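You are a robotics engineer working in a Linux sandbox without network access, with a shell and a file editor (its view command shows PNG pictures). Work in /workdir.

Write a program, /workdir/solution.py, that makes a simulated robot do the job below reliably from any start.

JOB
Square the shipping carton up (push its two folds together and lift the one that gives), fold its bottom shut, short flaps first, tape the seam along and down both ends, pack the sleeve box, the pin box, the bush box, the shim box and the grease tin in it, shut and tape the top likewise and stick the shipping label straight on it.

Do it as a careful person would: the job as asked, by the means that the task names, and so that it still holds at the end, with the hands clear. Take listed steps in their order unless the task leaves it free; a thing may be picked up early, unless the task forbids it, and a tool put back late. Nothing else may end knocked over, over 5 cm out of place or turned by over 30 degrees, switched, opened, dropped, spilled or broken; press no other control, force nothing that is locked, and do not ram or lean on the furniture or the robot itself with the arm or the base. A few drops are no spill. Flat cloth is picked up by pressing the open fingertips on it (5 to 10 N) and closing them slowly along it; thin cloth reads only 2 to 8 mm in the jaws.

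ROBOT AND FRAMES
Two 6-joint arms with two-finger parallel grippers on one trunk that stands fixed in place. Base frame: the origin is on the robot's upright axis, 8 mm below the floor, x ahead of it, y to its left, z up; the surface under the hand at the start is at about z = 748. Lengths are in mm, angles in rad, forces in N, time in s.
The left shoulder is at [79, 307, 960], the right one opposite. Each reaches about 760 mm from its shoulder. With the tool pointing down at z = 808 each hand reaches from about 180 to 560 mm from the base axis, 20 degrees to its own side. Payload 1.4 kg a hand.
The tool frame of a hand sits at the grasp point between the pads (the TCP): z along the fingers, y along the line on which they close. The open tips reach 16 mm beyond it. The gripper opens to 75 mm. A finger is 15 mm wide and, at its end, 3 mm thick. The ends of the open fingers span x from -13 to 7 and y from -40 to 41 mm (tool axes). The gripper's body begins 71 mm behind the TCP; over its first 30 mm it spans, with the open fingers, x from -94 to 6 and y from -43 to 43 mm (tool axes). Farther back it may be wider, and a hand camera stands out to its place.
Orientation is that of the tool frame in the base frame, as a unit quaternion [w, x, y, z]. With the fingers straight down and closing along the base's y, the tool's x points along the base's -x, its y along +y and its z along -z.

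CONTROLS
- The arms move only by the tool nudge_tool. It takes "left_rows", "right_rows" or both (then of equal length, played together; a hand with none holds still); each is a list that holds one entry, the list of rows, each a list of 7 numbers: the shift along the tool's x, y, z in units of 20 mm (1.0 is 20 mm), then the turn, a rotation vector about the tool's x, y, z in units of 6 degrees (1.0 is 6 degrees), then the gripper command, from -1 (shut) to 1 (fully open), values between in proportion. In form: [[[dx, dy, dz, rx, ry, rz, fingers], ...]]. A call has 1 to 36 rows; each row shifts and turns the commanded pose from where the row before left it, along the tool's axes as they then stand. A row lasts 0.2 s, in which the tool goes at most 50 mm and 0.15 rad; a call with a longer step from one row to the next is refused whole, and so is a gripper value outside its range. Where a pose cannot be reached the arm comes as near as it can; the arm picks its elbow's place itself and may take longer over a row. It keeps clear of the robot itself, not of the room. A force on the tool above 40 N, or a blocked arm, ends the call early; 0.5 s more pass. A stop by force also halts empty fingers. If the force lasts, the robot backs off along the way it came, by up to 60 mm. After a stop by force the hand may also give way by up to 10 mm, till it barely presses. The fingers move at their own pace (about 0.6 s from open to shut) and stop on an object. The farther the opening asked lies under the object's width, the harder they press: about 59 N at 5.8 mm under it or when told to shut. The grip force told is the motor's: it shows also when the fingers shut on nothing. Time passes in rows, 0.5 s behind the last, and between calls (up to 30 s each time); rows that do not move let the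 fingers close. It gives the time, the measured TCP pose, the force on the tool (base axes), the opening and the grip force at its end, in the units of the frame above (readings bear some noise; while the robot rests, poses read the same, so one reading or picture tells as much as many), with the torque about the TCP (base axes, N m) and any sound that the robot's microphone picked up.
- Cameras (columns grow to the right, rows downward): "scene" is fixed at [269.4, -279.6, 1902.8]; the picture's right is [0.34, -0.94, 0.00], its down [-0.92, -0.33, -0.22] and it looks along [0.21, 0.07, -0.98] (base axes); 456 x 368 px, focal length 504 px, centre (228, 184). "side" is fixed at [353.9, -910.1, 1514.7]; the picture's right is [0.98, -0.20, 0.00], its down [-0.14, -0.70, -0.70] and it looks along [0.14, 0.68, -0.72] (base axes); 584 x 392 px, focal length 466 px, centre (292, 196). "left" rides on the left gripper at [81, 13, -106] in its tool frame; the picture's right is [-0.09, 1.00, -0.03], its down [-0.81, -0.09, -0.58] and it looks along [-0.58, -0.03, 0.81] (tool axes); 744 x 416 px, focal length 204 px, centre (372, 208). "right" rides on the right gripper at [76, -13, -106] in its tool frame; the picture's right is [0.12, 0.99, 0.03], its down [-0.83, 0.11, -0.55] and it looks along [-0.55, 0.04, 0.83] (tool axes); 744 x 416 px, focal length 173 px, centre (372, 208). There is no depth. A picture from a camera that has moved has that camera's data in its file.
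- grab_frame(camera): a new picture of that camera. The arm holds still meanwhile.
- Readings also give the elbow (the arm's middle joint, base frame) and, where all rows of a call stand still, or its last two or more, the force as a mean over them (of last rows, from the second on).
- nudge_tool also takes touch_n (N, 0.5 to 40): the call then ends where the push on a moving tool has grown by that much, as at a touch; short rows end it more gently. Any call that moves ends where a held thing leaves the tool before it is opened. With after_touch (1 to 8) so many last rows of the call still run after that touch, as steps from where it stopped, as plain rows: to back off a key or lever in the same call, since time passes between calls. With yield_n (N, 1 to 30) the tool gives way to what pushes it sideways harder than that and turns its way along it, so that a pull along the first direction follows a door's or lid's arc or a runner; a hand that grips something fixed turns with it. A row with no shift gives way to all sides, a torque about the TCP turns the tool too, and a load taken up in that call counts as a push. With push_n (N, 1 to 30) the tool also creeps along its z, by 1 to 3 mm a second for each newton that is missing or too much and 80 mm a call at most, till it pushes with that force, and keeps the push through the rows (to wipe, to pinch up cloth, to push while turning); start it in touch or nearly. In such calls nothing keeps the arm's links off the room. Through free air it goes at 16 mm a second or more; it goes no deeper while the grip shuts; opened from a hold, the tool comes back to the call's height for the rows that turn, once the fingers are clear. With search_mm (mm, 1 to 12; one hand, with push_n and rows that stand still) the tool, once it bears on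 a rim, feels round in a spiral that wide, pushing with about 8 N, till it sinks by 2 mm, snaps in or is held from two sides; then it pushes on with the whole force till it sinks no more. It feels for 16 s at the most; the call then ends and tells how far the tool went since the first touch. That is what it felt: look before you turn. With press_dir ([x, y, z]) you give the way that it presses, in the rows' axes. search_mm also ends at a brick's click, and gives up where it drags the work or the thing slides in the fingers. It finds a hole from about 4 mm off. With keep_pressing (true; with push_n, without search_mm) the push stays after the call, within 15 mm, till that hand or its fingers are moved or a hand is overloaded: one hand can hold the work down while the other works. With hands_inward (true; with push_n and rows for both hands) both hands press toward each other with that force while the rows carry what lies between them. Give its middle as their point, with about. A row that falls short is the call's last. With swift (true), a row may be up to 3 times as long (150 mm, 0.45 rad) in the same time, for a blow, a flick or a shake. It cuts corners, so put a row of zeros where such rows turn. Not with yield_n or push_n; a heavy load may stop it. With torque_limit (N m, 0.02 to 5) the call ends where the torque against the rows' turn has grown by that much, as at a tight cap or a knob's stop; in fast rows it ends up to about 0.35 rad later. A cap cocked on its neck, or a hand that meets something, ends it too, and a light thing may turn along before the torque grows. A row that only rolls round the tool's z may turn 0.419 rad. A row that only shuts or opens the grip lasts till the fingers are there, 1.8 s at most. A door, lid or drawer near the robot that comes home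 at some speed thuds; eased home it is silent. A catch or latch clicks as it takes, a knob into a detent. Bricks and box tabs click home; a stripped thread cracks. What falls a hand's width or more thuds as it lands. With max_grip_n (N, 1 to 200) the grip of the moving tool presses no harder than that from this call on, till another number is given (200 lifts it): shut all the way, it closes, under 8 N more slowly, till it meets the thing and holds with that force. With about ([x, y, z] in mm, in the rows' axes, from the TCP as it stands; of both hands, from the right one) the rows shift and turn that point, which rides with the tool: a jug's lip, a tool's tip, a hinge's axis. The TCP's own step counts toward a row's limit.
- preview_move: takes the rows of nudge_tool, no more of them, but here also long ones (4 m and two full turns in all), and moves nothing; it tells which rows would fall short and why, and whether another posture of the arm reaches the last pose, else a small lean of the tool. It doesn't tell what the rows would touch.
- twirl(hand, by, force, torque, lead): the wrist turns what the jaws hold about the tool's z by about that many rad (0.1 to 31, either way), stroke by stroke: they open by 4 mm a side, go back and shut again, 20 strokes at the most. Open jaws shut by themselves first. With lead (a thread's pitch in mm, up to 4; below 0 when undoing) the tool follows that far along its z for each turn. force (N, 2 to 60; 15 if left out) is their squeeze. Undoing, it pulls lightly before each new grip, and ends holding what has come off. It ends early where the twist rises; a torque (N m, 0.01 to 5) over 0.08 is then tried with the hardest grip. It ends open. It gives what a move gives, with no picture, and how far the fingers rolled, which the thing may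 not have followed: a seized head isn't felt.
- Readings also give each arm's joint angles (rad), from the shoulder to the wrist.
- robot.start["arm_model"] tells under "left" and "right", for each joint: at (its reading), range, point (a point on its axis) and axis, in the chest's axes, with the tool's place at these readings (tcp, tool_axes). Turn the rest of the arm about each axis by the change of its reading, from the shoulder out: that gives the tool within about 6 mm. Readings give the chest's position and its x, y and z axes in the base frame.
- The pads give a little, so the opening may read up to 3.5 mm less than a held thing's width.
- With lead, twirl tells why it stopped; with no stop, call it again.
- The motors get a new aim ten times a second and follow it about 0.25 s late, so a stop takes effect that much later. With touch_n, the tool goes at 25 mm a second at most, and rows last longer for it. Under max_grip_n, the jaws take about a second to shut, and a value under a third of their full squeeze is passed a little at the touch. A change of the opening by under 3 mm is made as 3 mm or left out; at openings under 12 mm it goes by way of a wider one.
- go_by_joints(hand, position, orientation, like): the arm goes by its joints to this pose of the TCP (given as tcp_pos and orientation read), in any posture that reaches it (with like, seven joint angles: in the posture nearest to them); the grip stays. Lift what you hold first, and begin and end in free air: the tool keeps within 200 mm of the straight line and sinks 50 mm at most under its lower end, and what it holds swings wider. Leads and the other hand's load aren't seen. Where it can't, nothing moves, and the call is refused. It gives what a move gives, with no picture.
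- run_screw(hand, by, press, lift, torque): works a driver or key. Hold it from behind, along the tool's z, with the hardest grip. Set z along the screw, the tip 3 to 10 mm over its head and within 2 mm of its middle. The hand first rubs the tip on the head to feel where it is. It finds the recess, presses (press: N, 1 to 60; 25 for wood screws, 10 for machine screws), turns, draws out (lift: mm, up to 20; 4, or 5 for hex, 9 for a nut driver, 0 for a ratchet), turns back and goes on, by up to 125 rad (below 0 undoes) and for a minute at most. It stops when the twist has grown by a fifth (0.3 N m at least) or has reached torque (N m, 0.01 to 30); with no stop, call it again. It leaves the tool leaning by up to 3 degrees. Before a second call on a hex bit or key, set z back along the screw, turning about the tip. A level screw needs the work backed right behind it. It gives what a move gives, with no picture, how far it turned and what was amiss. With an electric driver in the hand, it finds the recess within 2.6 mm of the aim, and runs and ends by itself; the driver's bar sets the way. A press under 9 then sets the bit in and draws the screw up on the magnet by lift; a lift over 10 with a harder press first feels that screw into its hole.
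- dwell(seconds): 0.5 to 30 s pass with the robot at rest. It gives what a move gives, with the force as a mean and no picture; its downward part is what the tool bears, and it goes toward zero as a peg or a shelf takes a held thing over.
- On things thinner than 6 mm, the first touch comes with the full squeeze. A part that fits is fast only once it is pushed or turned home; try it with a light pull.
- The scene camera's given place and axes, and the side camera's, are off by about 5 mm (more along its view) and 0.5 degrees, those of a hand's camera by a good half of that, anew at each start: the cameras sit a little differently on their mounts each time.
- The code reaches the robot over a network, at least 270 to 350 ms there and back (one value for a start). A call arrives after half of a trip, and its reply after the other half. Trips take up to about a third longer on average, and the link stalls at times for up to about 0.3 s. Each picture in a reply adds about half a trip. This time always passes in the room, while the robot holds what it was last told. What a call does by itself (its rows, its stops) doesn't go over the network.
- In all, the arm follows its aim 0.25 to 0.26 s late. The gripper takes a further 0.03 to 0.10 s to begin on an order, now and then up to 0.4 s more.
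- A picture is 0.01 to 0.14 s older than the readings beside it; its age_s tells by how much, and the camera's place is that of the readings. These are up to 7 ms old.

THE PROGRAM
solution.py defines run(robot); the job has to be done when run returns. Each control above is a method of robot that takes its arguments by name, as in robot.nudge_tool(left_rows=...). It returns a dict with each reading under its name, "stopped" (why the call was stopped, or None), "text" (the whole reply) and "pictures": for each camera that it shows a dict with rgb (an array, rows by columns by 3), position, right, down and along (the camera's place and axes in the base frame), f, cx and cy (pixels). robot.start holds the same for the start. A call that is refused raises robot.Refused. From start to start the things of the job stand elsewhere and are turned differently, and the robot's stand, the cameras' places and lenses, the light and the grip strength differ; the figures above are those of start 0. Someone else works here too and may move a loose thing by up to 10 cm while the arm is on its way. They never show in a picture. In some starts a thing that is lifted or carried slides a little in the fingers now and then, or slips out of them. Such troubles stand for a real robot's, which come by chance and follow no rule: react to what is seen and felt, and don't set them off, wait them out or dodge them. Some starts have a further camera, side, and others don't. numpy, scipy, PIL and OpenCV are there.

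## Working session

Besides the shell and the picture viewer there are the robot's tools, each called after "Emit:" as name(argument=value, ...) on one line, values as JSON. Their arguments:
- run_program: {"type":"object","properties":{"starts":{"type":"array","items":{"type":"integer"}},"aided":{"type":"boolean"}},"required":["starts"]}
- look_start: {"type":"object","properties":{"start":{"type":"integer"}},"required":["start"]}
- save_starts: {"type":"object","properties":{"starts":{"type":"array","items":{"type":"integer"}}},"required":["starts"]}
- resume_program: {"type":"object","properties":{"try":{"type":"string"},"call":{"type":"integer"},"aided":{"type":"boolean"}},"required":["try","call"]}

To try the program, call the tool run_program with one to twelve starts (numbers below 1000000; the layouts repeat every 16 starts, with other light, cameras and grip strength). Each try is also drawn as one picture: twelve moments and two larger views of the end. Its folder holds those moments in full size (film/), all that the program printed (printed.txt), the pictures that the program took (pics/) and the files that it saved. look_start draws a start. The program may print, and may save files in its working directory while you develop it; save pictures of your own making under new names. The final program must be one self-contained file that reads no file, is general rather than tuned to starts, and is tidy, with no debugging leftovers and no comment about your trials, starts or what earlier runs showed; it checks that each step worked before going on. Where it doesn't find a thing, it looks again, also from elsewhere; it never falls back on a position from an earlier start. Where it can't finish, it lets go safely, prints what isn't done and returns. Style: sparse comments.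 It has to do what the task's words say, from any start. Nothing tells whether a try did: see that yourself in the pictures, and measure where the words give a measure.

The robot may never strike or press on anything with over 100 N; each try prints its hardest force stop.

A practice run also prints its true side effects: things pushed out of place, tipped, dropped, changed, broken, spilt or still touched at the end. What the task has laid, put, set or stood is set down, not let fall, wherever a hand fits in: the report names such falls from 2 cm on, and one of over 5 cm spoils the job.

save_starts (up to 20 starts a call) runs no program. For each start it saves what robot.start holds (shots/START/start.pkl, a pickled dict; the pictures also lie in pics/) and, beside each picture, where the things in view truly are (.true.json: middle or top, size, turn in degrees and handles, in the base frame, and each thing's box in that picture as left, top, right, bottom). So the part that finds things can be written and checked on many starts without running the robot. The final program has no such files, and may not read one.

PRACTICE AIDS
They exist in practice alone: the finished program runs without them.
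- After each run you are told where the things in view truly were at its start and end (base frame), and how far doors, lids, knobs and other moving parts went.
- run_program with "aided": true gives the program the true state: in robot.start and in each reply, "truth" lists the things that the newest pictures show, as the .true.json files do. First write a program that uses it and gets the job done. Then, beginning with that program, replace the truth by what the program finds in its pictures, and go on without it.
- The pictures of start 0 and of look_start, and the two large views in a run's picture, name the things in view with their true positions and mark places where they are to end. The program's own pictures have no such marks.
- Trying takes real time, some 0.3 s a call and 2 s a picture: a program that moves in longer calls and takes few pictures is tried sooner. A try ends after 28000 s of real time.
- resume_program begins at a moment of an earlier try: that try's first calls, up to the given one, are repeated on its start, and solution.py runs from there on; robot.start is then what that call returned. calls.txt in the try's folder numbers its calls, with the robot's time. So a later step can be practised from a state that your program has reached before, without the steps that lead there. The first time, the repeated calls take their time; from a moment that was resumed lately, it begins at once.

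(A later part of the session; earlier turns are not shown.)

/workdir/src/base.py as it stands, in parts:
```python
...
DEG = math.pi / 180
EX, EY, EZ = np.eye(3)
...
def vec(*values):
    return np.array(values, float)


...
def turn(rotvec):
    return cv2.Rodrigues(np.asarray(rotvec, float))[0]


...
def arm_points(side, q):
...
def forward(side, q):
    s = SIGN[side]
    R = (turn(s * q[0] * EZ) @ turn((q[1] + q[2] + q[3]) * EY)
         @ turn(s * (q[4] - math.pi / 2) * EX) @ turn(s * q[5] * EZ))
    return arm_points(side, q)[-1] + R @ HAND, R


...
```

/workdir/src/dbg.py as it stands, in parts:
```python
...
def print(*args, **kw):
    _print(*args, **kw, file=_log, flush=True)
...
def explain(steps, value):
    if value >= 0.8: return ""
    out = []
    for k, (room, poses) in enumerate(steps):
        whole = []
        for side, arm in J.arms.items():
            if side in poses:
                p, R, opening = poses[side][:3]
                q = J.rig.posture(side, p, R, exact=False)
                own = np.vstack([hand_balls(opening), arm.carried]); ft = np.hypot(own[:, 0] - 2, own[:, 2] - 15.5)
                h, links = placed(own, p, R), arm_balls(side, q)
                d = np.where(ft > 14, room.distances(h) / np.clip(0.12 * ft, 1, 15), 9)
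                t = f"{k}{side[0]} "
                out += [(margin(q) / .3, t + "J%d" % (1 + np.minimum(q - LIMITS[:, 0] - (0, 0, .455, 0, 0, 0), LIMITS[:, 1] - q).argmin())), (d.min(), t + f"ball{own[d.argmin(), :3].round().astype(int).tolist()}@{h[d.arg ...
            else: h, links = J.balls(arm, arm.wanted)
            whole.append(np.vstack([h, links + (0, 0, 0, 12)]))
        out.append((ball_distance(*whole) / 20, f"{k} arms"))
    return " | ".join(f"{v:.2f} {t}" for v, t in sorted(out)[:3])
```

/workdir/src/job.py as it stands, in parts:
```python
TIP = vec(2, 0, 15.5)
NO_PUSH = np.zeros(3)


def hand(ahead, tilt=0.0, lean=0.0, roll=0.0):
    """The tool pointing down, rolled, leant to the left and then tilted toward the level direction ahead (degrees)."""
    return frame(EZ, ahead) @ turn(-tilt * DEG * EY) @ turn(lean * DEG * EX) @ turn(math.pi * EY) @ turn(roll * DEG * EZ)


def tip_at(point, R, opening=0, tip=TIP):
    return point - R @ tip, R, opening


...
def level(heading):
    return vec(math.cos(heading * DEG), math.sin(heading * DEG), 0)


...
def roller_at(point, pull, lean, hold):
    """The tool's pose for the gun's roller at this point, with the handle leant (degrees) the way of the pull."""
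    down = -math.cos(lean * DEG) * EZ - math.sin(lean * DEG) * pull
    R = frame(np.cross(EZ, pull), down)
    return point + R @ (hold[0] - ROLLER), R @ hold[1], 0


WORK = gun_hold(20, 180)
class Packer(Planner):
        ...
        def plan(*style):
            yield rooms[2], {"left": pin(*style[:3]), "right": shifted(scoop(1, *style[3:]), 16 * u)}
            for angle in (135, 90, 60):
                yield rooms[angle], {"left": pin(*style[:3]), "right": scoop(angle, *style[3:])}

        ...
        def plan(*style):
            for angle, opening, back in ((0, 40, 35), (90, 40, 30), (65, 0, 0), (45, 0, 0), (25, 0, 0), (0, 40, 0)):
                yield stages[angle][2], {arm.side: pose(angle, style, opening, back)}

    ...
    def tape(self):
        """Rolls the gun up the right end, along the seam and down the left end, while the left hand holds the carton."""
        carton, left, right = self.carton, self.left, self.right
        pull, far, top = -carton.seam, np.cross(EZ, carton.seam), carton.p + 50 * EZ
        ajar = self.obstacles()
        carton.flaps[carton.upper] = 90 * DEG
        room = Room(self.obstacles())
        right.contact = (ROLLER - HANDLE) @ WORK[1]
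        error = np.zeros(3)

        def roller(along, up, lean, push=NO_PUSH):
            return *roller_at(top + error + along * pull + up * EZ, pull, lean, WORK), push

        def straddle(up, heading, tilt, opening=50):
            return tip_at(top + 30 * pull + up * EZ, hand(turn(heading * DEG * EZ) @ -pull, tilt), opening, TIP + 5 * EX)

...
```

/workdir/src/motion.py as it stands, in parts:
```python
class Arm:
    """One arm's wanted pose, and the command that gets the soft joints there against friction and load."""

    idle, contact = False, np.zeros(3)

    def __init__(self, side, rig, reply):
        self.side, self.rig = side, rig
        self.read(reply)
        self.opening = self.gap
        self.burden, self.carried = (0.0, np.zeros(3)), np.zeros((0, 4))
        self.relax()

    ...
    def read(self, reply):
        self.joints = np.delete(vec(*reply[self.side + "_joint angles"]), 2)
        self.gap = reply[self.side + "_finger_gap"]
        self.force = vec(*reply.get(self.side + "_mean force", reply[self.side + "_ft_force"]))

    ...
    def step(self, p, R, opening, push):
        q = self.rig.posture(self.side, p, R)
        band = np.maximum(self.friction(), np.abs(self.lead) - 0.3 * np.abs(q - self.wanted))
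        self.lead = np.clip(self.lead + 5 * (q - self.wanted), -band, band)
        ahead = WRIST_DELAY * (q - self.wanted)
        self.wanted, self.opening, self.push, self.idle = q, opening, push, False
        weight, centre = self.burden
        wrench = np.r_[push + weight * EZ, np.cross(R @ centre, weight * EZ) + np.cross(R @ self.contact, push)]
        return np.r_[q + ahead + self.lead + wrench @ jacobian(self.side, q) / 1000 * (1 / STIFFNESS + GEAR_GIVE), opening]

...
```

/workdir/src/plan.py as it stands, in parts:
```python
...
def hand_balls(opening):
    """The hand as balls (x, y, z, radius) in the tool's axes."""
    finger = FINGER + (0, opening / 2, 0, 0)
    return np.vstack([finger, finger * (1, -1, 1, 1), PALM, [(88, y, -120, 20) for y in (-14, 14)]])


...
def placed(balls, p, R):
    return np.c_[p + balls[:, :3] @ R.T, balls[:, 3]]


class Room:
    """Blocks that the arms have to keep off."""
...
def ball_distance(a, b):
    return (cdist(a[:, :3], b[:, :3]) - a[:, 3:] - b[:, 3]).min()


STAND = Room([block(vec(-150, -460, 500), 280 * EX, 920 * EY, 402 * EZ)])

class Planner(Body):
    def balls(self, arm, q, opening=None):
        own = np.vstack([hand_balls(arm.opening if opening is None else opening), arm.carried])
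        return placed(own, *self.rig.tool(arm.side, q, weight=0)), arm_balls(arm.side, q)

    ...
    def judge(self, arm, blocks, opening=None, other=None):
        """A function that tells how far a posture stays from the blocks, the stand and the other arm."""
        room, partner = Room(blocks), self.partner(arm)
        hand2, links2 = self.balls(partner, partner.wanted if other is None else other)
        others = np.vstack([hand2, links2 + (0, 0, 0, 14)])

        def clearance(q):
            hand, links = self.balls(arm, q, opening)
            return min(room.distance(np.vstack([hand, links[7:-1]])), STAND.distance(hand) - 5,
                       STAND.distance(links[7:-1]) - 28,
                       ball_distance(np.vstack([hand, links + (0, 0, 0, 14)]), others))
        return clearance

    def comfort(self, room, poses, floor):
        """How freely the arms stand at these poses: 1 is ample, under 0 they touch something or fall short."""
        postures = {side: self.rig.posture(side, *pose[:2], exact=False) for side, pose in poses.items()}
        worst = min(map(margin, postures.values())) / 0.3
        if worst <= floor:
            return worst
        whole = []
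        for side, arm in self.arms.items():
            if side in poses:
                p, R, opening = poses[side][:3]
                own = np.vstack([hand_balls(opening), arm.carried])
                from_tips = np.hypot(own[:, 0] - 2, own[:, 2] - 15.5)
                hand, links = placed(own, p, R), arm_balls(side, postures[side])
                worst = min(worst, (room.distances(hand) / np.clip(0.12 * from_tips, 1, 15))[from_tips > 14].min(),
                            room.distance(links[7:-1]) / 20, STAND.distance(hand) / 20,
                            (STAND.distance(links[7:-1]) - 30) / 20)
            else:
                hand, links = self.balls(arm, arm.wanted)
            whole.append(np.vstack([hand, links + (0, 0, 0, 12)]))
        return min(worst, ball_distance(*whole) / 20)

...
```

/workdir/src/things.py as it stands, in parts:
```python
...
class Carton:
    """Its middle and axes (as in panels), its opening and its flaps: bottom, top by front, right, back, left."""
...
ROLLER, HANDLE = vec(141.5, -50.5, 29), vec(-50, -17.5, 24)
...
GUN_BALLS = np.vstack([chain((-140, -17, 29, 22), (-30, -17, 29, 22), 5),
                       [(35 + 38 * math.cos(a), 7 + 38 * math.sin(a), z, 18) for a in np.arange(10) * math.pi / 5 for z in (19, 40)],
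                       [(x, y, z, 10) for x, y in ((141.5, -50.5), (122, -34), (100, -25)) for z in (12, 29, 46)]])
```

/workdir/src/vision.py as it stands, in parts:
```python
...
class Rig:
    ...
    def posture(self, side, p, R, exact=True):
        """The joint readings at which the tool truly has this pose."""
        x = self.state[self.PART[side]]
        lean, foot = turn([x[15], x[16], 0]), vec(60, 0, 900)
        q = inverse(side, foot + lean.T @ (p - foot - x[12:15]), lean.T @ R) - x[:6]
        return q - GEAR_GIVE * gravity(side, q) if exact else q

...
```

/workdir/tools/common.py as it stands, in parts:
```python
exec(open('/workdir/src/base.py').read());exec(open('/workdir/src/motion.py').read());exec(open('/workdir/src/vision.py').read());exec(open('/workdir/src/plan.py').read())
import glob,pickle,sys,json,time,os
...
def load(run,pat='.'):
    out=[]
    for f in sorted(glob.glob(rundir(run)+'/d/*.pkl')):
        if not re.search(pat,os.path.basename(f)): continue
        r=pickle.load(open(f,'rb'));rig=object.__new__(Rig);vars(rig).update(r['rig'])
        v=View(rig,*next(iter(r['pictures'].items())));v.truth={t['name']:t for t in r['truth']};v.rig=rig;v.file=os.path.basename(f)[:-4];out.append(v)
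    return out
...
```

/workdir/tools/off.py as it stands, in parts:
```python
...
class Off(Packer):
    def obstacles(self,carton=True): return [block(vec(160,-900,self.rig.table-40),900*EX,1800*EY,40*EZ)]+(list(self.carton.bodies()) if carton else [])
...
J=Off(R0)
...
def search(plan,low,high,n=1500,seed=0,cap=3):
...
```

```bash
cd /workdir && ./lg; ./tx; ls runs/062_start6/d
```

```text
move the carton [18.6 54.2 76.6 46.9 37.8 30. ] 1.0 62 
w=87.4 in [448, -139, 914, -87] tilt 90 [ 1.3 -2.4  1.5] [-4.1  4.9 -0.4]
w=87.4 in [444, -140, 914, -81] tilt 90 [ 5.9 -0.9  2.5] [-6.9  5.1 -0.6]
w=87.4 in [438, -141, 914, -74] tilt 90 [6.1 1.3 0.4] [-8.3  5.3 -0.7]
w=87.4 in [435, -144, 914, -68] tilt 90 [7.4 1.8 1.4] [-8.9  3.9  0.1]
w=87.4 in [430, -146, 914, -62] tilt 90 [ 8.1  5.1 -0.4] [-10.3   2.6   0.2]
w=87.4 in [428, -145, 914, -57] tilt 90 [ 9.7  7.6 -0.3] [-10.2   1.4   1. ]
look [ 45.  45.   0. 210.] 1.0 0 
look [-50.  50.   0. 210.] 1.0 0 
track [ 430.4 -148.4  873.9] [ 0.4  1.6 -2.8] [86.5 52.3 87.3 50.1 87.3  1.2  1.  -0.2  0.4] [1.9 1.8 0.3 0.4] 0.39
== align call 180 t 471
took 21.8
[[440.0, -560.0, 798.0], [463.0, -468.0, 799.0], 1][]
== pick call 187 t 484
tape the seam [ 20.   60.   59.7  39.9 -94.3  68.  -12.6] 0.35 899 0.35 0r ball[187, 33, 45]@[343, -50, 864] | 0.35 3r ball[176, 33, 77]@[517, -246, 864] | 0.40 2r ball[176, 33, 77]@[391, -60, 940]
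on [-119.7  -60.5   -1.3] [ 8.4 -6.  -2.2] fbf=90.3 ftf=? in [433, -144, 914, -56] tilt 90 []
up [-119.4   -9.2   -3.3] [-1.5 -3.4 -8.7] fbf=90.3 ftf=? in [433, -144, 914, -56] tilt 90 ['heard: rip, rip']
top [-104.7   13.8    1.2] [ 2.  -0.8  3.9] fbf=90.3 ftf=? in [433, -144, 914, -56] tilt 90 ['heard: rip']
-45 [-55.3  13.5  -0.6] [ 4.2 -1.   4.6] fbf=90.3 ftf=? in [433, -144, 914, -56] tilt 90 ['heard: rip']
95 [86.6 13.4 -5. ] [ 0.6 -5.2 -0.1] fbf=90.3 ftf=? in [432, -143, 915, -56] tilt 90 ['heard: rip, rip, rip, rip, rip']
SHORT 204  row 5 (row 5: the arm would meet the other arm; short by 4.0 mm and 0.017 rad)
0 [94.5 13.8 -2.9] [ 0.5 -0.7 -0.2] fbf=90.3 ftf=? in [433, -144, 914, -56] tilt 90 []
SHORT 206  row 1 (row 1: the arm would meet the other arm; short by 11.0 mm and 0.035 rad)
30 [94.5 13.8 -2.9] [ 1.   0.1 -0.7] fbf=90.3 ftf=? in [433, -144, 914, -56] tilt 90 []
SHORT 208  row 1 (row 1: the arm would meet the other arm; short by 9.0 mm and 0.035 rad)
60 [94.5 13.8 -2.9] [-0.1 -0.4 -0.6] fbf=90.3 ftf=? in [433, -144, 914, -56] tilt 90 []
SHORT 210  row 1 (row 1: the arm would meet the other arm; short by 7.0 mm and 0.035 rad)
90 [94.2 13.9 -2.9] [-0.1 -0.7 -1. ] fbf=90.3 ftf=? in [433, -144, 914, -56] tilt 90 []
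down [ 52.1  11.8 -41.6] [0.6 0.  4.1] fbf=90.3 ftf=? in [433, -144, 914, -56] tilt 90 ['heard: rip']
45 [ 45.6  10.8 -36.5] [-0.4  3.4  5.7] fbf=90.3 ftf=? in [433, -144, 914, -56] tilt 90 []
35 [ 41.1   8.9 -25. ] [-1.6  2.5  7.5] fbf=90.3 ftf=? in [432, -144, 914, -56] tilt 90 []
25 [56.9 10.9  5.6] [0.  1.1 9.6] fbf=90.3 ftf=? in [432, -144, 914, -56] tilt 90 ['heard: rip']
15 [61.2 12.5 24.1] [-1.8 -0.1  8.4] fbf=90.3 ftf=? in [434, -143, 914, -56] tilt 90 ['heard: rip']
160 [160.3 -47.8   9.1] [ 0.5  1.3 -2.9] fbf=90.3 ftf=? in [434, -143, 914, -56] tilt 90 ['heard: snap']
190 [192.5 -58.    1.9] [-1.1 -4.  -7.5] fbf=90.3 ftf=? in [434, -143, 914, -56] tilt 90 []
220 [223.2 -59.3   2.5] [-0.7 -5.  -7.4] fbf=90.3 ftf=? in [434, -143, 914, -56] tilt 90 []
SHORT 221  row 2 (row 2: the arm would meet the other arm; short by 8.0 mm and 0.0 rad)
250 [224.9 -65.3  -7.1] [ 0.3 -1.2 -2.3] fbf=90.3 ftf=? in [434, -143, 914, -56] tilt 90 []
== tape call 223 t 567
196     heard: rip, rip 
197     heard: rip 
198     heard: rip 
201     heard: rip, rip, rip, rip, rip 
204   right hand out of reach, approached as far as the arm can: row 5 (row 5: the arm would meet the other arm; short by 4.0 mm and 0.017 rad)   
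206   right hand out of reach, approached as far as the arm can: row 1 (row 1: the arm would meet the other arm; short by 11.0 mm and 0.035 rad)   
208   right hand out of reach, approached as far as the arm can: row 1 (row 1: the arm would meet the other arm; short by 9.0 mm and 0.035 rad)   
210   right hand out of reach, approached as far as the arm can: row 1 (row 1: the arm would meet the other arm; short by 7.0 mm and 0.035 rad)   
212     heard: rip 
216     heard: rip 
217     heard: rip 
218     heard: snap 
221   right hand out of reach, approached as far as the arm can: row 2 (row 2: the arm would meet the other arm; short by 8.0 mm and 0.0 rad)   
0177_right.pkl
0179_left.pkl
0180_scene.pkl
0187_right.pkl
0203_left.pkl
0213_left.pkl
```

View /workdir/runs/062_start6/film.png

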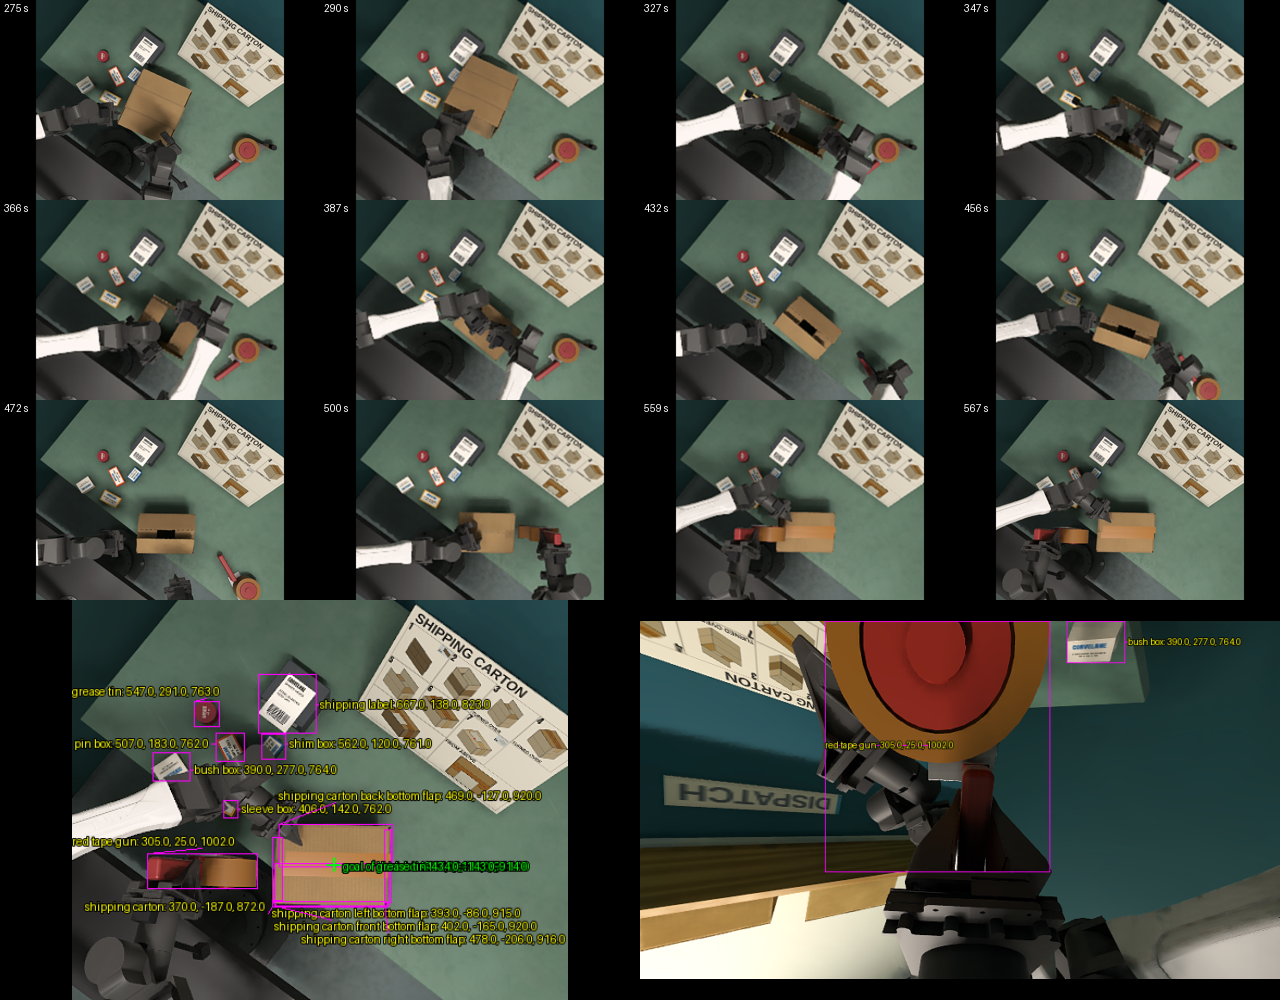

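```bash
cd /workdir && cat tools/off.py dry.py; grep -n "^20[2-6]" runs/062_start6/calls.txt | cut -c1-300; ls runs/062_start6/ runs/062_start6/film
```

```text
exec(open('/workdir/tools/common.py').read());exec(open('/workdir/src/job.py').read())
exec('def explain'+open('/workdir/src/dbg.py').read().split('def explain')[1])
class Off(Packer):
    def obstacles(self,carton=True): return [block(vec(160,-900,self.rig.table-40),900*EX,1800*EY,40*EZ)]+(list(self.carton.bodies()) if carton else [])
class R0: start=pickle.load(open('/workdir/shots/6/start.pkl','rb'))
J=Off(R0)
for side,arm in J.arms.items():
    s=SIGN[side];arm.wanted=J.rig.posture(side,vec(200,-560*s,1000),turn(-1*s*EZ)@turn(2.9*EY))
def search(plan,low,high,n=1500,seed=0,cap=3):
    low,high=vec(*low),vec(*high);rng=np.random.default_rng(seed)
    def rate(st,floor):
        w=cap
        for room,poses in plan(*st):
            w=min(w,J.comfort(room,poses,floor))
            if w<=floor:break
        return w
    best=(low+high)/2;val=rate(best,-1e9)
    for k in range(n):
        st=rng.uniform(low,high) if k<n//4 else np.clip(best+(high-low)*rng.normal(0,rng.choice([.02,.06,.2]),len(low)),low,high)
        r=rate(st,val)
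        if r>val:best,val=st,r
        if val>=cap:break
    return best,val
#!/usr/bin/env python3
"""dry.py START: runs solution.py on an ideal kinematic robot, reports poses out of reach."""
import sys,os,pickle,json,glob,traceback
os.makedirs('/tmp/dry',exist_ok=True);os.chdir('/tmp/dry')
G={};exec(compile(open('/workdir/solution.py').read(),'/workdir/solution.py','exec'),G);np=G['np']
class Fake:
    class Refused(Exception): pass
    def __init__(s,i):
        s.start=pickle.load(open(f'/workdir/shots/{i}/start.pkl','rb'))
        s.start['truth']=[] if G['RESUME'] else list({t['name']:t for f in glob.glob(f'/workdir/shots/{i}/pics/*.true.json') for t in json.load(open(f))['things']}.values())
        s.r=dict(s.start);s.seen=set();s.n=0
    def nudge_tool(s,**k):
        s.r=dict(s.r);s.n+=1
        for side,arm in G['J'].arms.items():
            s.r.update({side+'_finger_gap':arm.opening,side+'_joint angles':list(np.insert(arm.wanted,2,0))})
            for row in k.get(side+'_rows',[[]])[0]:
                assert np.linalg.norm(row[:3])*20<=50 and np.linalg.norm(row[3:6])*6*np.pi/180<=.15,row
                n=len(k[side+'_rows'][0])
        s.r['time_s']+=.9+.2*n
        return s.r
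    def dwell(s,seconds): return s.r
    def grab_frame(s,camera): return {'pictures':{camera:s.start['pictures'][camera]},'truth':s.start['truth']}
f=Fake(sys.argv[1]);step=G['Arm'].step
def check(arm,*a):
    o=step(arm,*a);m=G['margin'](arm.wanted)
    J=G['J'];cl=J.judge(arm,[G['block'](G['vec'](160,-900,J.rig.table-50),900*G['EX'],1800*G['EY'],40*G['EZ'])])(arm.wanted)
    if m<0 or cl<0:
        ln=tuple(f'{x.name}:{x.line[:50]}' for x in traceback.extract_stack() if x.filename.endswith('solution.py') and x.name not in('run','play','move','go','<listcomp>'))
        if ln not in f.seen: print('REACH',arm.side,round(m,2),'clear',round(cl),a[0].round(),np.array2string(arm.wanted,precision=2),*ln[-2:])
        f.seen.add(ln)
    return o
G['Arm'].step=check;G['fit']=lambda rig,views,shape,guess,*a,**k:(np.array(guess,float),np.zeros(len(guess)),.8)
G['run'](f);print('dry',f.n,'calls',round(f.r['time_s']),'s');t=open('log.txt').read()
print('\n'.join(l[:220] for l in t.split('Traceback')[0].split('\n') if ' | ' in l or len(sys.argv)>2));print(*[l for l in t.strip().split('\n')[-5:] if '^^' not in l] if 'Error' in t else t.strip().split('\n')[-1:],sep='\n')
202:202 533.3 s nudge_tool
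203:203 533.6 s grab_frame
204:204 535.7 s nudge_tool
205:205 536.8 s go_by_joints
206:206 537.8 s nudge_tool
runs/062_start6/:
calls.txt
d
film
film.png
log.txt
mark_align.pkl
mark_pick.pkl
mark_tape.pkl
pics
printed.txt
solution.py
text.txt

runs/062_start6/film:
00_275s.png
01_290s.png
02_327s.png
03_347s.png
04_366s.png
05_387s.png
06_432s.png
07_456s.png
08_472s.png
09_500s.png
10_559s.png
11_567s.png
```

```bash
cd /workdir && ./mont.py 62 '02.*left' 1 1.3 && cat mont.py
```

```text
/workdir/runs/062_start6 2
#!/usr/bin/env python3
"""mont.py RUN pattern [cols] [scale] [x0 y0 x1 y1]: montage of saved pictures -> v/m.png"""
import sys,glob,pickle,cv2,numpy as np,os,re
run=sys.argv[1]
os.system('rm -f '+os.environ.get('OUT','/workdir/v/m.png'))
run=sorted(glob.glob('/workdir/runs/*'),key=lambda s:int(os.path.basename(s).split('_')[0]))[-1] if run=='last' else glob.glob('/workdir/runs/%03d_*%s'%(int(run.split(':')[0]),'start'+run.split(':')[1] if ':' in run else ''))[0]
fs=[f for f in sorted(glob.glob(run+'/d/*.pkl')) if re.search(sys.argv[2],os.path.basename(f))]
cols=int(sys.argv[3]) if len(sys.argv)>3 else 2
sc=float(sys.argv[4]) if len(sys.argv)>4 else 1
ims=[]
for f in fs:
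    r=pickle.load(open(f,'rb'));cam,p=next(iter(r['pictures'].items()));im=p['rgb']
    if len(sys.argv)>5:
        x0,y0,x1,y1=map(int,sys.argv[5:9]);im=im[y0:y1,x0:x1]
    if cam in('left','right') and os.environ.get('FLIP','1')=='1': im=im[::-1,::-1]
    im=cv2.resize(np.ascontiguousarray(im[:,:,::-1]),None,fx=sc,fy=sc,interpolation=cv2.INTER_CUBIC if sc>1 else cv2.INTER_AREA)
    g=float(os.environ.get('GAMMA',1))
    if g!=1: im=(255*(im/255)**g).astype(np.uint8)
    cv2.putText(im,os.path.basename(f)[:-4],(3,12),0,0.45,(0,255,255),1)
    ims.append(im)
h=max(i.shape[0] for i in ims);w=max(i.shape[1] for i in ims)
ims=[np.pad(i,((0,h-i.shape[0]),(0,w-i.shape[1]),(0,0))) for i in ims]
while len(ims)%cols: ims.append(np.zeros_like(ims[0]))
cv2.imwrite(os.environ.get('OUT','/workdir/v/m.png'),np.vstack([np.hstack(ims[i:i+cols]) for i in range(0,len(ims),cols)]))
print(run,len(fs))
```

```bash
cd /workdir; cat > /tmp/a.py <<'E'
exec(open('/workdir/tools/off.py').read())
r=pickle.load(open('/workdir/runs/062_start6/d/0203_left.pkl','rb'))
vars(J.rig).update(r['rig'])
pull=level(124.2);far=np.cross(EZ,-pull);top=vec(430.4,-148.4,923.9)
def steady(up, along, across, heading, tilt, roll):
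    return tip_at(top + along * pull + across * far + up * EZ, hand(level(heading), tilt, 0, roll), 0, TIP + 5 * EX)
ql=J.rig.posture('left',*steady(-10,59.7,39.9,-94.3,68,-12.6)[:2])
J.right.carried=placed(GUN_BALLS, -WORK[0] @ WORK[1], WORK[1].T)
for tag,(al,up,lean) in dict(a=(95,12,45),b=(107,10,53),c=(107,10,55),d=(220,-60,15),e=(240,-60,15)).items():
    qr=J.rig.posture('right',*roller_at(top+al*pull+up*EZ,pull,lean,WORK)[:2])
    hl,ll=J.balls(J.left,ql,0);hr,lr=J.balls(J.right,qr,22)
    n=len(hand_balls(0));g=hr[n:];hr=hr[:n]
    print(tag,{f'{a}-{b}':round(ball_distance(A,B)) for a,A in (('hl',hl),('ll',ll)) for b,B in (('hr',hr),('lr',lr),('gun',g))})
    print(np.round(arm_points('right',qr)).tolist(), np.round(forward('right',qr)[0]))
print(np.round(arm_points('left',ql)).tolist(),np.round(forward('left',ql)[0]))
E
python3 /tmp/a.py
```

```text
a {'hl-hr': 93, 'hl-lr': 256, 'hl-gun': 22, 'll-hr': 47, 'll-lr': 112, 'll-gun': 22}
[[66.0, -281.0, 960.0], [59.0, -303.0, 1223.0], [135.0, -65.0, 1195.0], [157.0, 2.0, 1170.0]] [ 311.   34. 1101.]
b {'hl-hr': 111, 'hl-lr': 265, 'hl-gun': 21, 'll-hr': 41, 'll-lr': 88, 'll-gun': 10}
[[64.0, -280.0, 960.0], [66.0, -272.0, 1224.0], [118.0, -32.0, 1166.0], [132.0, 36.0, 1141.0]] [ 292.   60. 1080.]
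c {'hl-hr': 112, 'hl-lr': 266, 'hl-gun': 22, 'll-hr': 40, 'll-lr': 84, 'll-gun': 12}
[[64.0, -280.0, 960.0], [67.0, -266.0, 1224.0], [115.0, -27.0, 1158.0], [128.0, 41.0, 1133.0]] [ 289.   64. 1075.]
d {'hl-hr': 102, 'hl-lr': 246, 'hl-gun': 26, 'll-hr': 47, 'll-lr': 114, 'll-gun': 27}
[[67.0, -281.0, 960.0], [57.0, -309.0, 1222.0], [141.0, -74.0, 1186.0], [164.0, -9.0, 1158.0]] [ 292.   60. 1067.]
e {'hl-hr': 112, 'hl-lr': 255, 'hl-gun': 34, 'll-hr': 45, 'll-lr': 104, 'll-gun': 16}
[[66.0, -281.0, 960.0], [61.0, -297.0, 1223.0], [133.0, -58.0, 1187.0], [153.0, 7.0, 1158.0]] [ 281.   77. 1066.]
[[77.0, 290.0, 960.0], [194.0, 218.0, 1186.0], [387.0, 99.0, 1076.0], [439.0, 68.0, 1032.0]] [426. -74. 936.]
```

View /workdir/v/m.png

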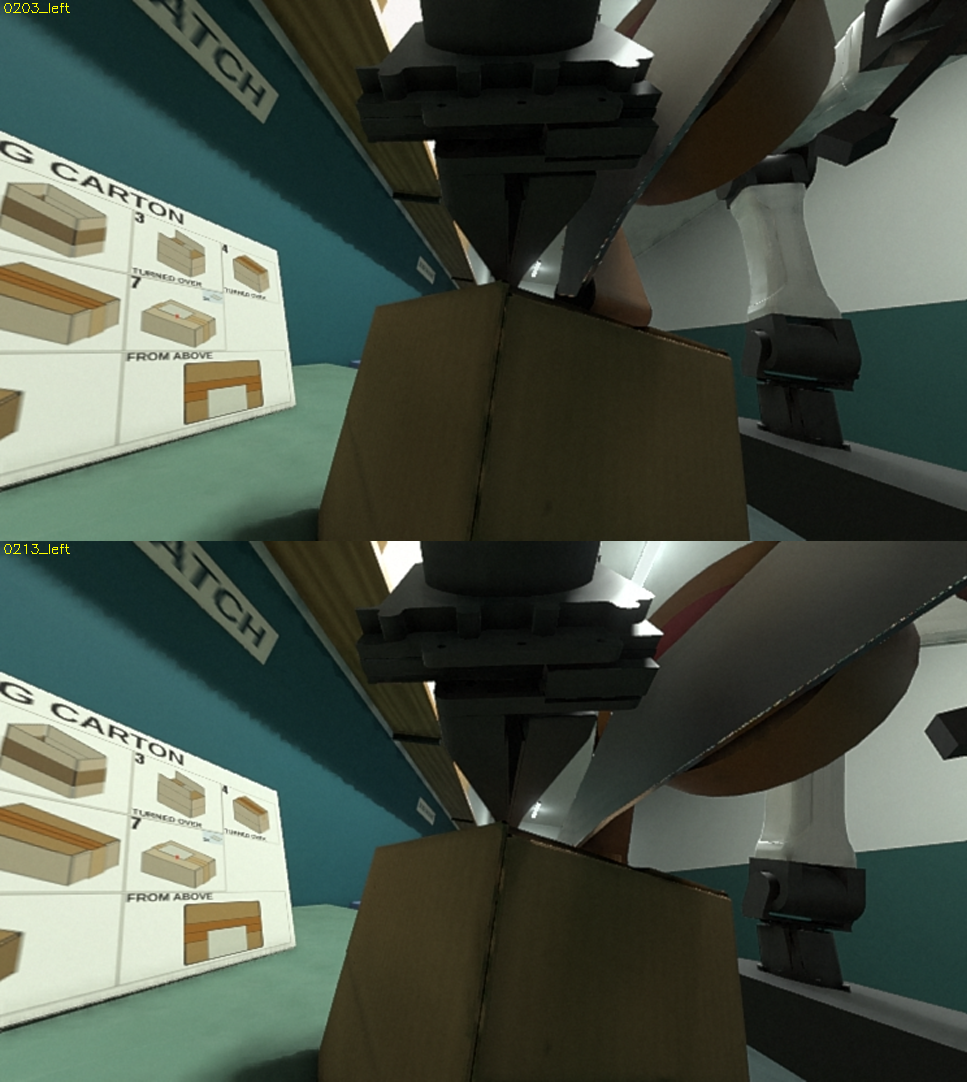

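```bash
cd /workdir && python3 - <<'E'
import re
s=open('src/plan.py').read()
s=s.replace("""                from_tips = np.hypot(own[:, 0] - 2, own[:, 2] - 15.5)
""","""                from_tips = np.hypot(own[:, 0] - 2, own[:, 2] - 15.5)
                if arm.contact.any():
                    from_tips = np.hypot(*(own[:, :2] - arm.contact[:2]).T)
""") if 0 else s
s=s.replace("""                from_tips = np.hypot(own[:, 0] - 2, own[:, 2] - 15.5)
""","""                from_tips = np.linalg.norm(np.cross(own[:, :3] - arm.edge[0], arm.edge[1]), axis=1)
""")
s=s.replace("whole.append(np.vstack([hand, links + (0, 0, 0, 12)]))","whole.append(np.vstack([hand, links + LINK_ROOM]))").replace("links2 + (0, 0, 0, 14)","links2 + LINK_ROOM").replace("links + (0, 0, 0, 14)","links + LINK_ROOM")
s=s.replace("STAND = Room(","LINK_ROOM = vec(0, 0, 0, 20)\nSTAND = Room(")
open('src/plan.py','w').write(s)
s=open('src/motion.py').read()
s=s.replace("idle, contact = False, np.zeros(3)","idle, edge = False, FINGER_EDGE").replace("R @ self.contact","R @ self.edge[0]")
s="TIP = vec(2, 0, 15.5)\nFINGER_EDGE = TIP, EY\n\n\n"+s
open('src/motion.py','w').write(s)
s=open('src/job.py').read()
s=s.replace("TIP = vec(2, 0, 15.5)\n","").replace("right.contact = (ROLLER - HANDLE) @ WORK[1]","right.edge = (ROLLER - HANDLE) @ WORK[1], EZ @ WORK[1]").replace("right.contact","right.edge[0]")
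open('src/job.py','w').write(s)
s=open('src/dbg.py').read()
s=s.replace("ft = np.hypot(own[:, 0] - 2, own[:, 2] - 15.5)","ft = np.linalg.norm(np.cross(own[:, :3] - arm.edge[0], arm.edge[1]), axis=1)").replace("links + (0, 0, 0, 12)","links + LINK_ROOM")
open('src/dbg.py','w').write(s)
E
cat > tools/tapemap.py <<'E'
exec(open('/workdir/tools/off.py').read())
import sys
J.right.carried=placed(GUN_BALLS, -WORK[0] @ WORK[1], WORK[1].T);J.right.edge=(ROLLER - HANDLE) @ WORK[1], EZ @ WORK[1]
def case(x,y,h,upper):
    pull=level(h);far=np.cross(EZ,-pull)
    R=np.column_stack([-pull,(1 if upper else -1)*EZ,np.cross(-pull,(1 if upper else -1)*EZ)])
    c=J.carton=Carton(vec(x,y,740+(52 if upper else 124.5)),R);c.opening=90*DEG;c.flaps[0]=90*DEG;c.flaps[1]=90*DEG*upper
    top=c.p+50*EZ;room=Room(J.obstacles())
    roller=lambda along,up,lean: roller_at(top+along*pull+up*EZ,pull,lean,WORK)
    straddle=lambda up,along,heading,tilt: tip_at(top+along*pull+up*EZ,hand(turn(heading*DEG*EZ)@-pull,tilt),50,TIP+5*EX)
    steady=lambda up,along,across,heading,tilt,roll: tip_at(top+along*pull+across*far+up*EZ,hand(turn(heading*DEG*EZ)@-pull,tilt,0,roll),0,TIP+5*EX)
    def end(*st):
        for spot in ((128,-60,55),(128,0,55),(95,14,45),(170,-60,25)): yield room,{"right":roller(*spot),"left":steady(3,*st)}
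    def start(*st):
        for spot in ((-150,-60,-3),(-45,14,10),(-128,0,-3)): yield room,{"right":roller(*spot),"left":straddle(3,*st)}
        yield room,{"left":straddle(62,*st)}
    a=search(start,(10,-20,35),(80,20,62),120,cap=1);b=search(end,(-40,30,-70,35,-50),(80,55,0,68,50),260,cap=1)
    return a,b,explain(start(*a[0]),a[1]).split('|')[0],explain(end(*b[0]),b[1]).split('|')[0]
if __name__=='__main__':
  upper=int(sys.argv[1])
  for h in (125,135,145,155):
    print('heading',h)
    for x in (400,450,500,550):
        print(x,' '.join('%5.2f%-9s%5.2f%-10s|'%(a[1],e[4:12],b[1],f[4:13]) for y in (-280,-200,-120,-40) for a,b,e,f in [case(x,y,h,upper)]),flush=True)
E
export OMP_NUM_THREADS=1; time (python3 tools/tapemap.py 0 > /tmp/m0 & python3 tools/tapemap.py 1 > /tmp/m1; wait); cat /tmp/m0 /tmp/m1
```

```text
heading 125
400  1.00          1.00          |  1.00          1.00          |  1.00          1.00          |  1.00         -0.988 0 arms  |
450  1.00          1.00          |  1.00          1.00          |  1.00          1.00          |  1.00         -1.255 0 arms  |
500  1.00          0.70 0l J3    |  1.00          0.59 1 arms   |  1.00          0.23 1 arms   |  1.00         -1.411 0 arms  |
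550 -1.444 2r J3   0.28 1 arms   |  1.00         -0.355 1 arms  |  1.00         -0.900 1 arms  |  1.00         -1.833 1 arms  |
heading 135
400  1.00          0.76 0r J3    |  1.00          1.00          |  1.00          1.00          |  1.00          1.00          |
450  1.00          0.69 0r J3    |  1.00          1.00          |  1.00          1.00          |  1.00          1.00          |
500 -1.766 2r J3   0.83          |  1.00          1.00          |  1.00          1.00          |  1.00          0.85          |
550 -4.700 2r J3   1.00          | -2.244 2r J3   1.00          | -0.911 2r J3   1.00          | -0.077 2r J3   0.07 3 arms   |
heading 145
400  0.39 2r J3    0.46 0r J3    |  1.00          0.88          |  1.00          1.00          |  1.00          1.00          |
450 -2.511 2r J3   0.30 0r J3    |  1.00          0.80          |  1.00          1.00          |  1.00          1.00          |
500 -5.288 2r J3   0.34 0r J3    | -2.277 2r J3   0.89          | -0.188 2r J3   1.00          |  0.38 2r J3    1.00          |
550 -8.477 2r J3   0.55 0r J3    | -5.588 2r J3   1.00          | -4.000 2r J3   1.00          | -3.566 2r J3   1.00          |
heading 155
400 -3.488 2r J3   0.58 0r J2    |  0.73 2r J3    0.45 0r J3    |  1.00          0.99          |  1.00          1.00          |
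450 -6.233 2r J3  -0.444 0r J2   | -2.600 2r J3   0.33 0r J3    |  0.01 2r J3    0.92          |  0.64 2r J3    1.00          |
500 -9.366 2r J3   0.24 0r J3    | -5.833 2r J3   0.38 0r J3    | -3.833 2r J3   1.00          | -3.200 2r J3   1.00          |
550 -16.0606 2r J4  0.32 0r J3    | -9.455 2r J3   0.58 0r J3    | -7.511 2r J3   1.00          | -6.900 2r J3   1.00          |
heading 125
400  1.00         -0.033 0r stan |  1.00         -0.033 0r stan |  1.00         -0.033 0r stan |  1.00         -1.033 1 arms  |
450  1.00          0.92          |  1.00          1.00          |  1.00          1.00          |  1.00         -1.100 0 arms  |
500  1.00          1.00          |  1.00          1.00          |  1.00          0.65 2 arms   |  1.00         -1.344 1 arms  |
550  1.00          0.09 3 arms   |  1.00          0.26 1 arms   |  1.00          0.07 2 arms   |  1.00         -1.466 1 arms  |
heading 135
400  1.00         -0.855 0r stan |  1.00         -0.855 0r stan |  1.00         -0.855 0r stan |  1.00         -0.855 0r stan |
450  1.00          0.09 0r J3    |  1.00          0.92          |  1.00          0.95          |  1.00          0.97          |
500  1.00          0.31 0r J3    |  1.00          0.90          |  1.00          0.96          |  1.00          1.00          |
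550 -1.900 2r J3   0.68 0r J3    |  0.88          1.00          |  1.00          1.00          |  1.00          1.00          |
heading 145
400  1.00         -1.288 0r stan |  1.00         -1.288 0r stan |  1.00         -1.288 0r stan |  1.00         -1.288 0r stan |
450  0.87         -0.622 0r J3   |  1.00          0.25 0r J3    |  1.00          0.51 0r stand |  1.00          0.51 0r stand |
500 -2.355 2r J3  -0.466 0r J3   |  0.93          0.40 0r J3    |  1.00          0.80          |  1.00          0.82          |
550 -5.588 0r J3  -0.066 0r J3   | -2.799 2r J3   0.70 0r J3    | -1.299 2r J3   1.00          | -0.911 2r J3   1.00          |
heading 155
400 -0.177 2r J4  -1.288 0r stan |  1.00         -1.288 0r stan |  1.00         -1.288 0r stan |  1.00         -1.288 0r stan |
450 -3.200 2r J3  -3.700 0r stan |  0.79 2r J3   -0.522 0r J3   |  1.00         -0.155 0r stan |  1.00         -0.155 0r stan |
500 -6.344 2r J3  -0.700 0r J3   | -2.911 2r J3  -0.377 0r J3   | -1.022 2r J3   0.54 0r J3    |  0.05 2r J3    0.77 0r stand |
550 -9.999 0r J3  -0.511 0r J3   | -6.600 0r J3  -0.022 0r J3   | -4.711 2r J3   0.81          | -4.199 2r J3   1.00          |
real	0m16.645s
user	0m31.179s
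sys	0m0.204s
```

```bash
cd /workdir && sed -i 's/for h in (125,135,145,155)/for h in (95,105,115,120)/; s/for x in (400,450,500,550)/for x in (400,450,500)/; s/for y in (-280,-200,-120,-40)/for y in (-340,-280,-200,-120)/' tools/tapemap.py; export OMP_NUM_THREADS=1; (python3 tools/tapemap.py 0 > /tmp/m0 & python3 tools/tapemap.py 1 > /tmp/m1; wait); cat /tmp/m0 /tmp/m1
```

```text
heading 95
400  1.00         -2.655 1 arms  |  1.00         -2.900 0 arms  |  1.00         -2.800 3 arms  |  1.00         -2.677 3 arms  |
450  1.00         -2.877 1 arms  |  1.00         -2.788 0 arms  |  1.00         -3.188 0l J3   |  1.00         -2.855 0 arms  |
500 -1.422 3l J3  -2.911 1 arms  |  1.00         -3.111 0 arms  |  1.00         -2.966 1 arms  |  1.00         -2.699 1 arms  |
heading 105
400  1.00         -1.088 0l J3   |  1.00         -1.444 0 arms  |  1.00         -2.155 0 arms  |  1.00         -2.922 3 arms  |
450  1.00         -1.722 0 arms  |  1.00         -2.077 0 arms  |  1.00         -2.566 1 arms  |  1.00         -2.888 0l J3   |
500 -0.100 3l J3  -2.655 0 arms  |  1.00         -2.566 1 arms  |  1.00         -2.888 3 arms  |  1.00         -3.000 0 arms  |
heading 115
400  1.00          0.68 0 arms   |  1.00          0.91          |  1.00          0.60 1 arms   |  1.00         -1.288 0 arms  |
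450  1.00         -0.288 1 arms  |  1.00         -0.300 1 arms  |  1.00         -0.455 1 arms  |  1.00         -1.677 0 arms  |
500  0.25 3l J3   -0.966 0 arms  |  1.00         -0.999 1 arms  |  1.00         -1.699 1 arms  |  1.00         -2.155 1 arms  |
heading 120
400  1.00          1.00          |  1.00          1.00          |  1.00          1.00          |  1.00          0.34 0 arms   |
450  1.00          0.41 0 arms   |  1.00          0.64 1 arms   |  1.00          0.54 1 arms   |  1.00         -0.533 1 arms  |
500  0.32 3l J3   -0.122 1 arms  |  1.00          0.01 0l J3    |  1.00         -0.533 1 arms  |  1.00         -0.722 1 arms  |
heading 95
400  1.00         -2.988 0 arms  |  1.00         -2.600 1 arms  |  1.00         -3.066 2 arms  |  1.00         -2.455 2 arms  |
450  1.00         -2.900 0 arms  |  1.00         -3.000 1 arms  |  1.00         -3.144 0 arms  |  1.00         -3.211 0 arms  |
500  0.67 3l J3   -2.922 0l J3   |  1.00         -3.200 1 arms  |  1.00         -3.588 0l J3   |  1.00         -3.599 0 arms  |
heading 105
400  1.00         -1.133 1 arms  |  1.00         -0.611 1 arms  |  1.00         -1.733 1 arms  |  1.00         -2.611 2 arms  |
450  1.00         -2.333 1 arms  |  1.00         -1.455 2 arms  |  1.00         -2.199 1 arms  |  1.00         -2.755 2 arms  |
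500  1.00         -2.888 1 arms  |  1.00         -2.966 3 arms  |  1.00         -2.688 0l J3   |  1.00         -3.100 0 arms  |
heading 115
400  1.00          0.83          |  1.00          1.00          |  1.00          0.92          |  1.00         -1.222 0 arms  |
450  1.00          0.23 1 arms   |  1.00          0.34 1 arms   |  1.00          0.31 1 arms   |  1.00         -1.477 1 arms  |
500  1.00         -0.611 0l J3   |  1.00         -0.977 0l J3   |  1.00         -0.488 1 arms  |  1.00         -1.788 2 arms  |
heading 120
400  1.00          0.45 0r J3    |  1.00          0.53 0r stand |  1.00          0.53 0r stand |  1.00          0.53 1 arms   |
450  1.00          0.60 0r J3    |  1.00          1.00          |  1.00          1.00          |  1.00         -0.055 0l J6   |
500  1.00          0.24 1 arms   |  1.00          0.32 1 arms   |  1.00          0.32 1 arms   |  1.00         -0.544 1 arms  |
```

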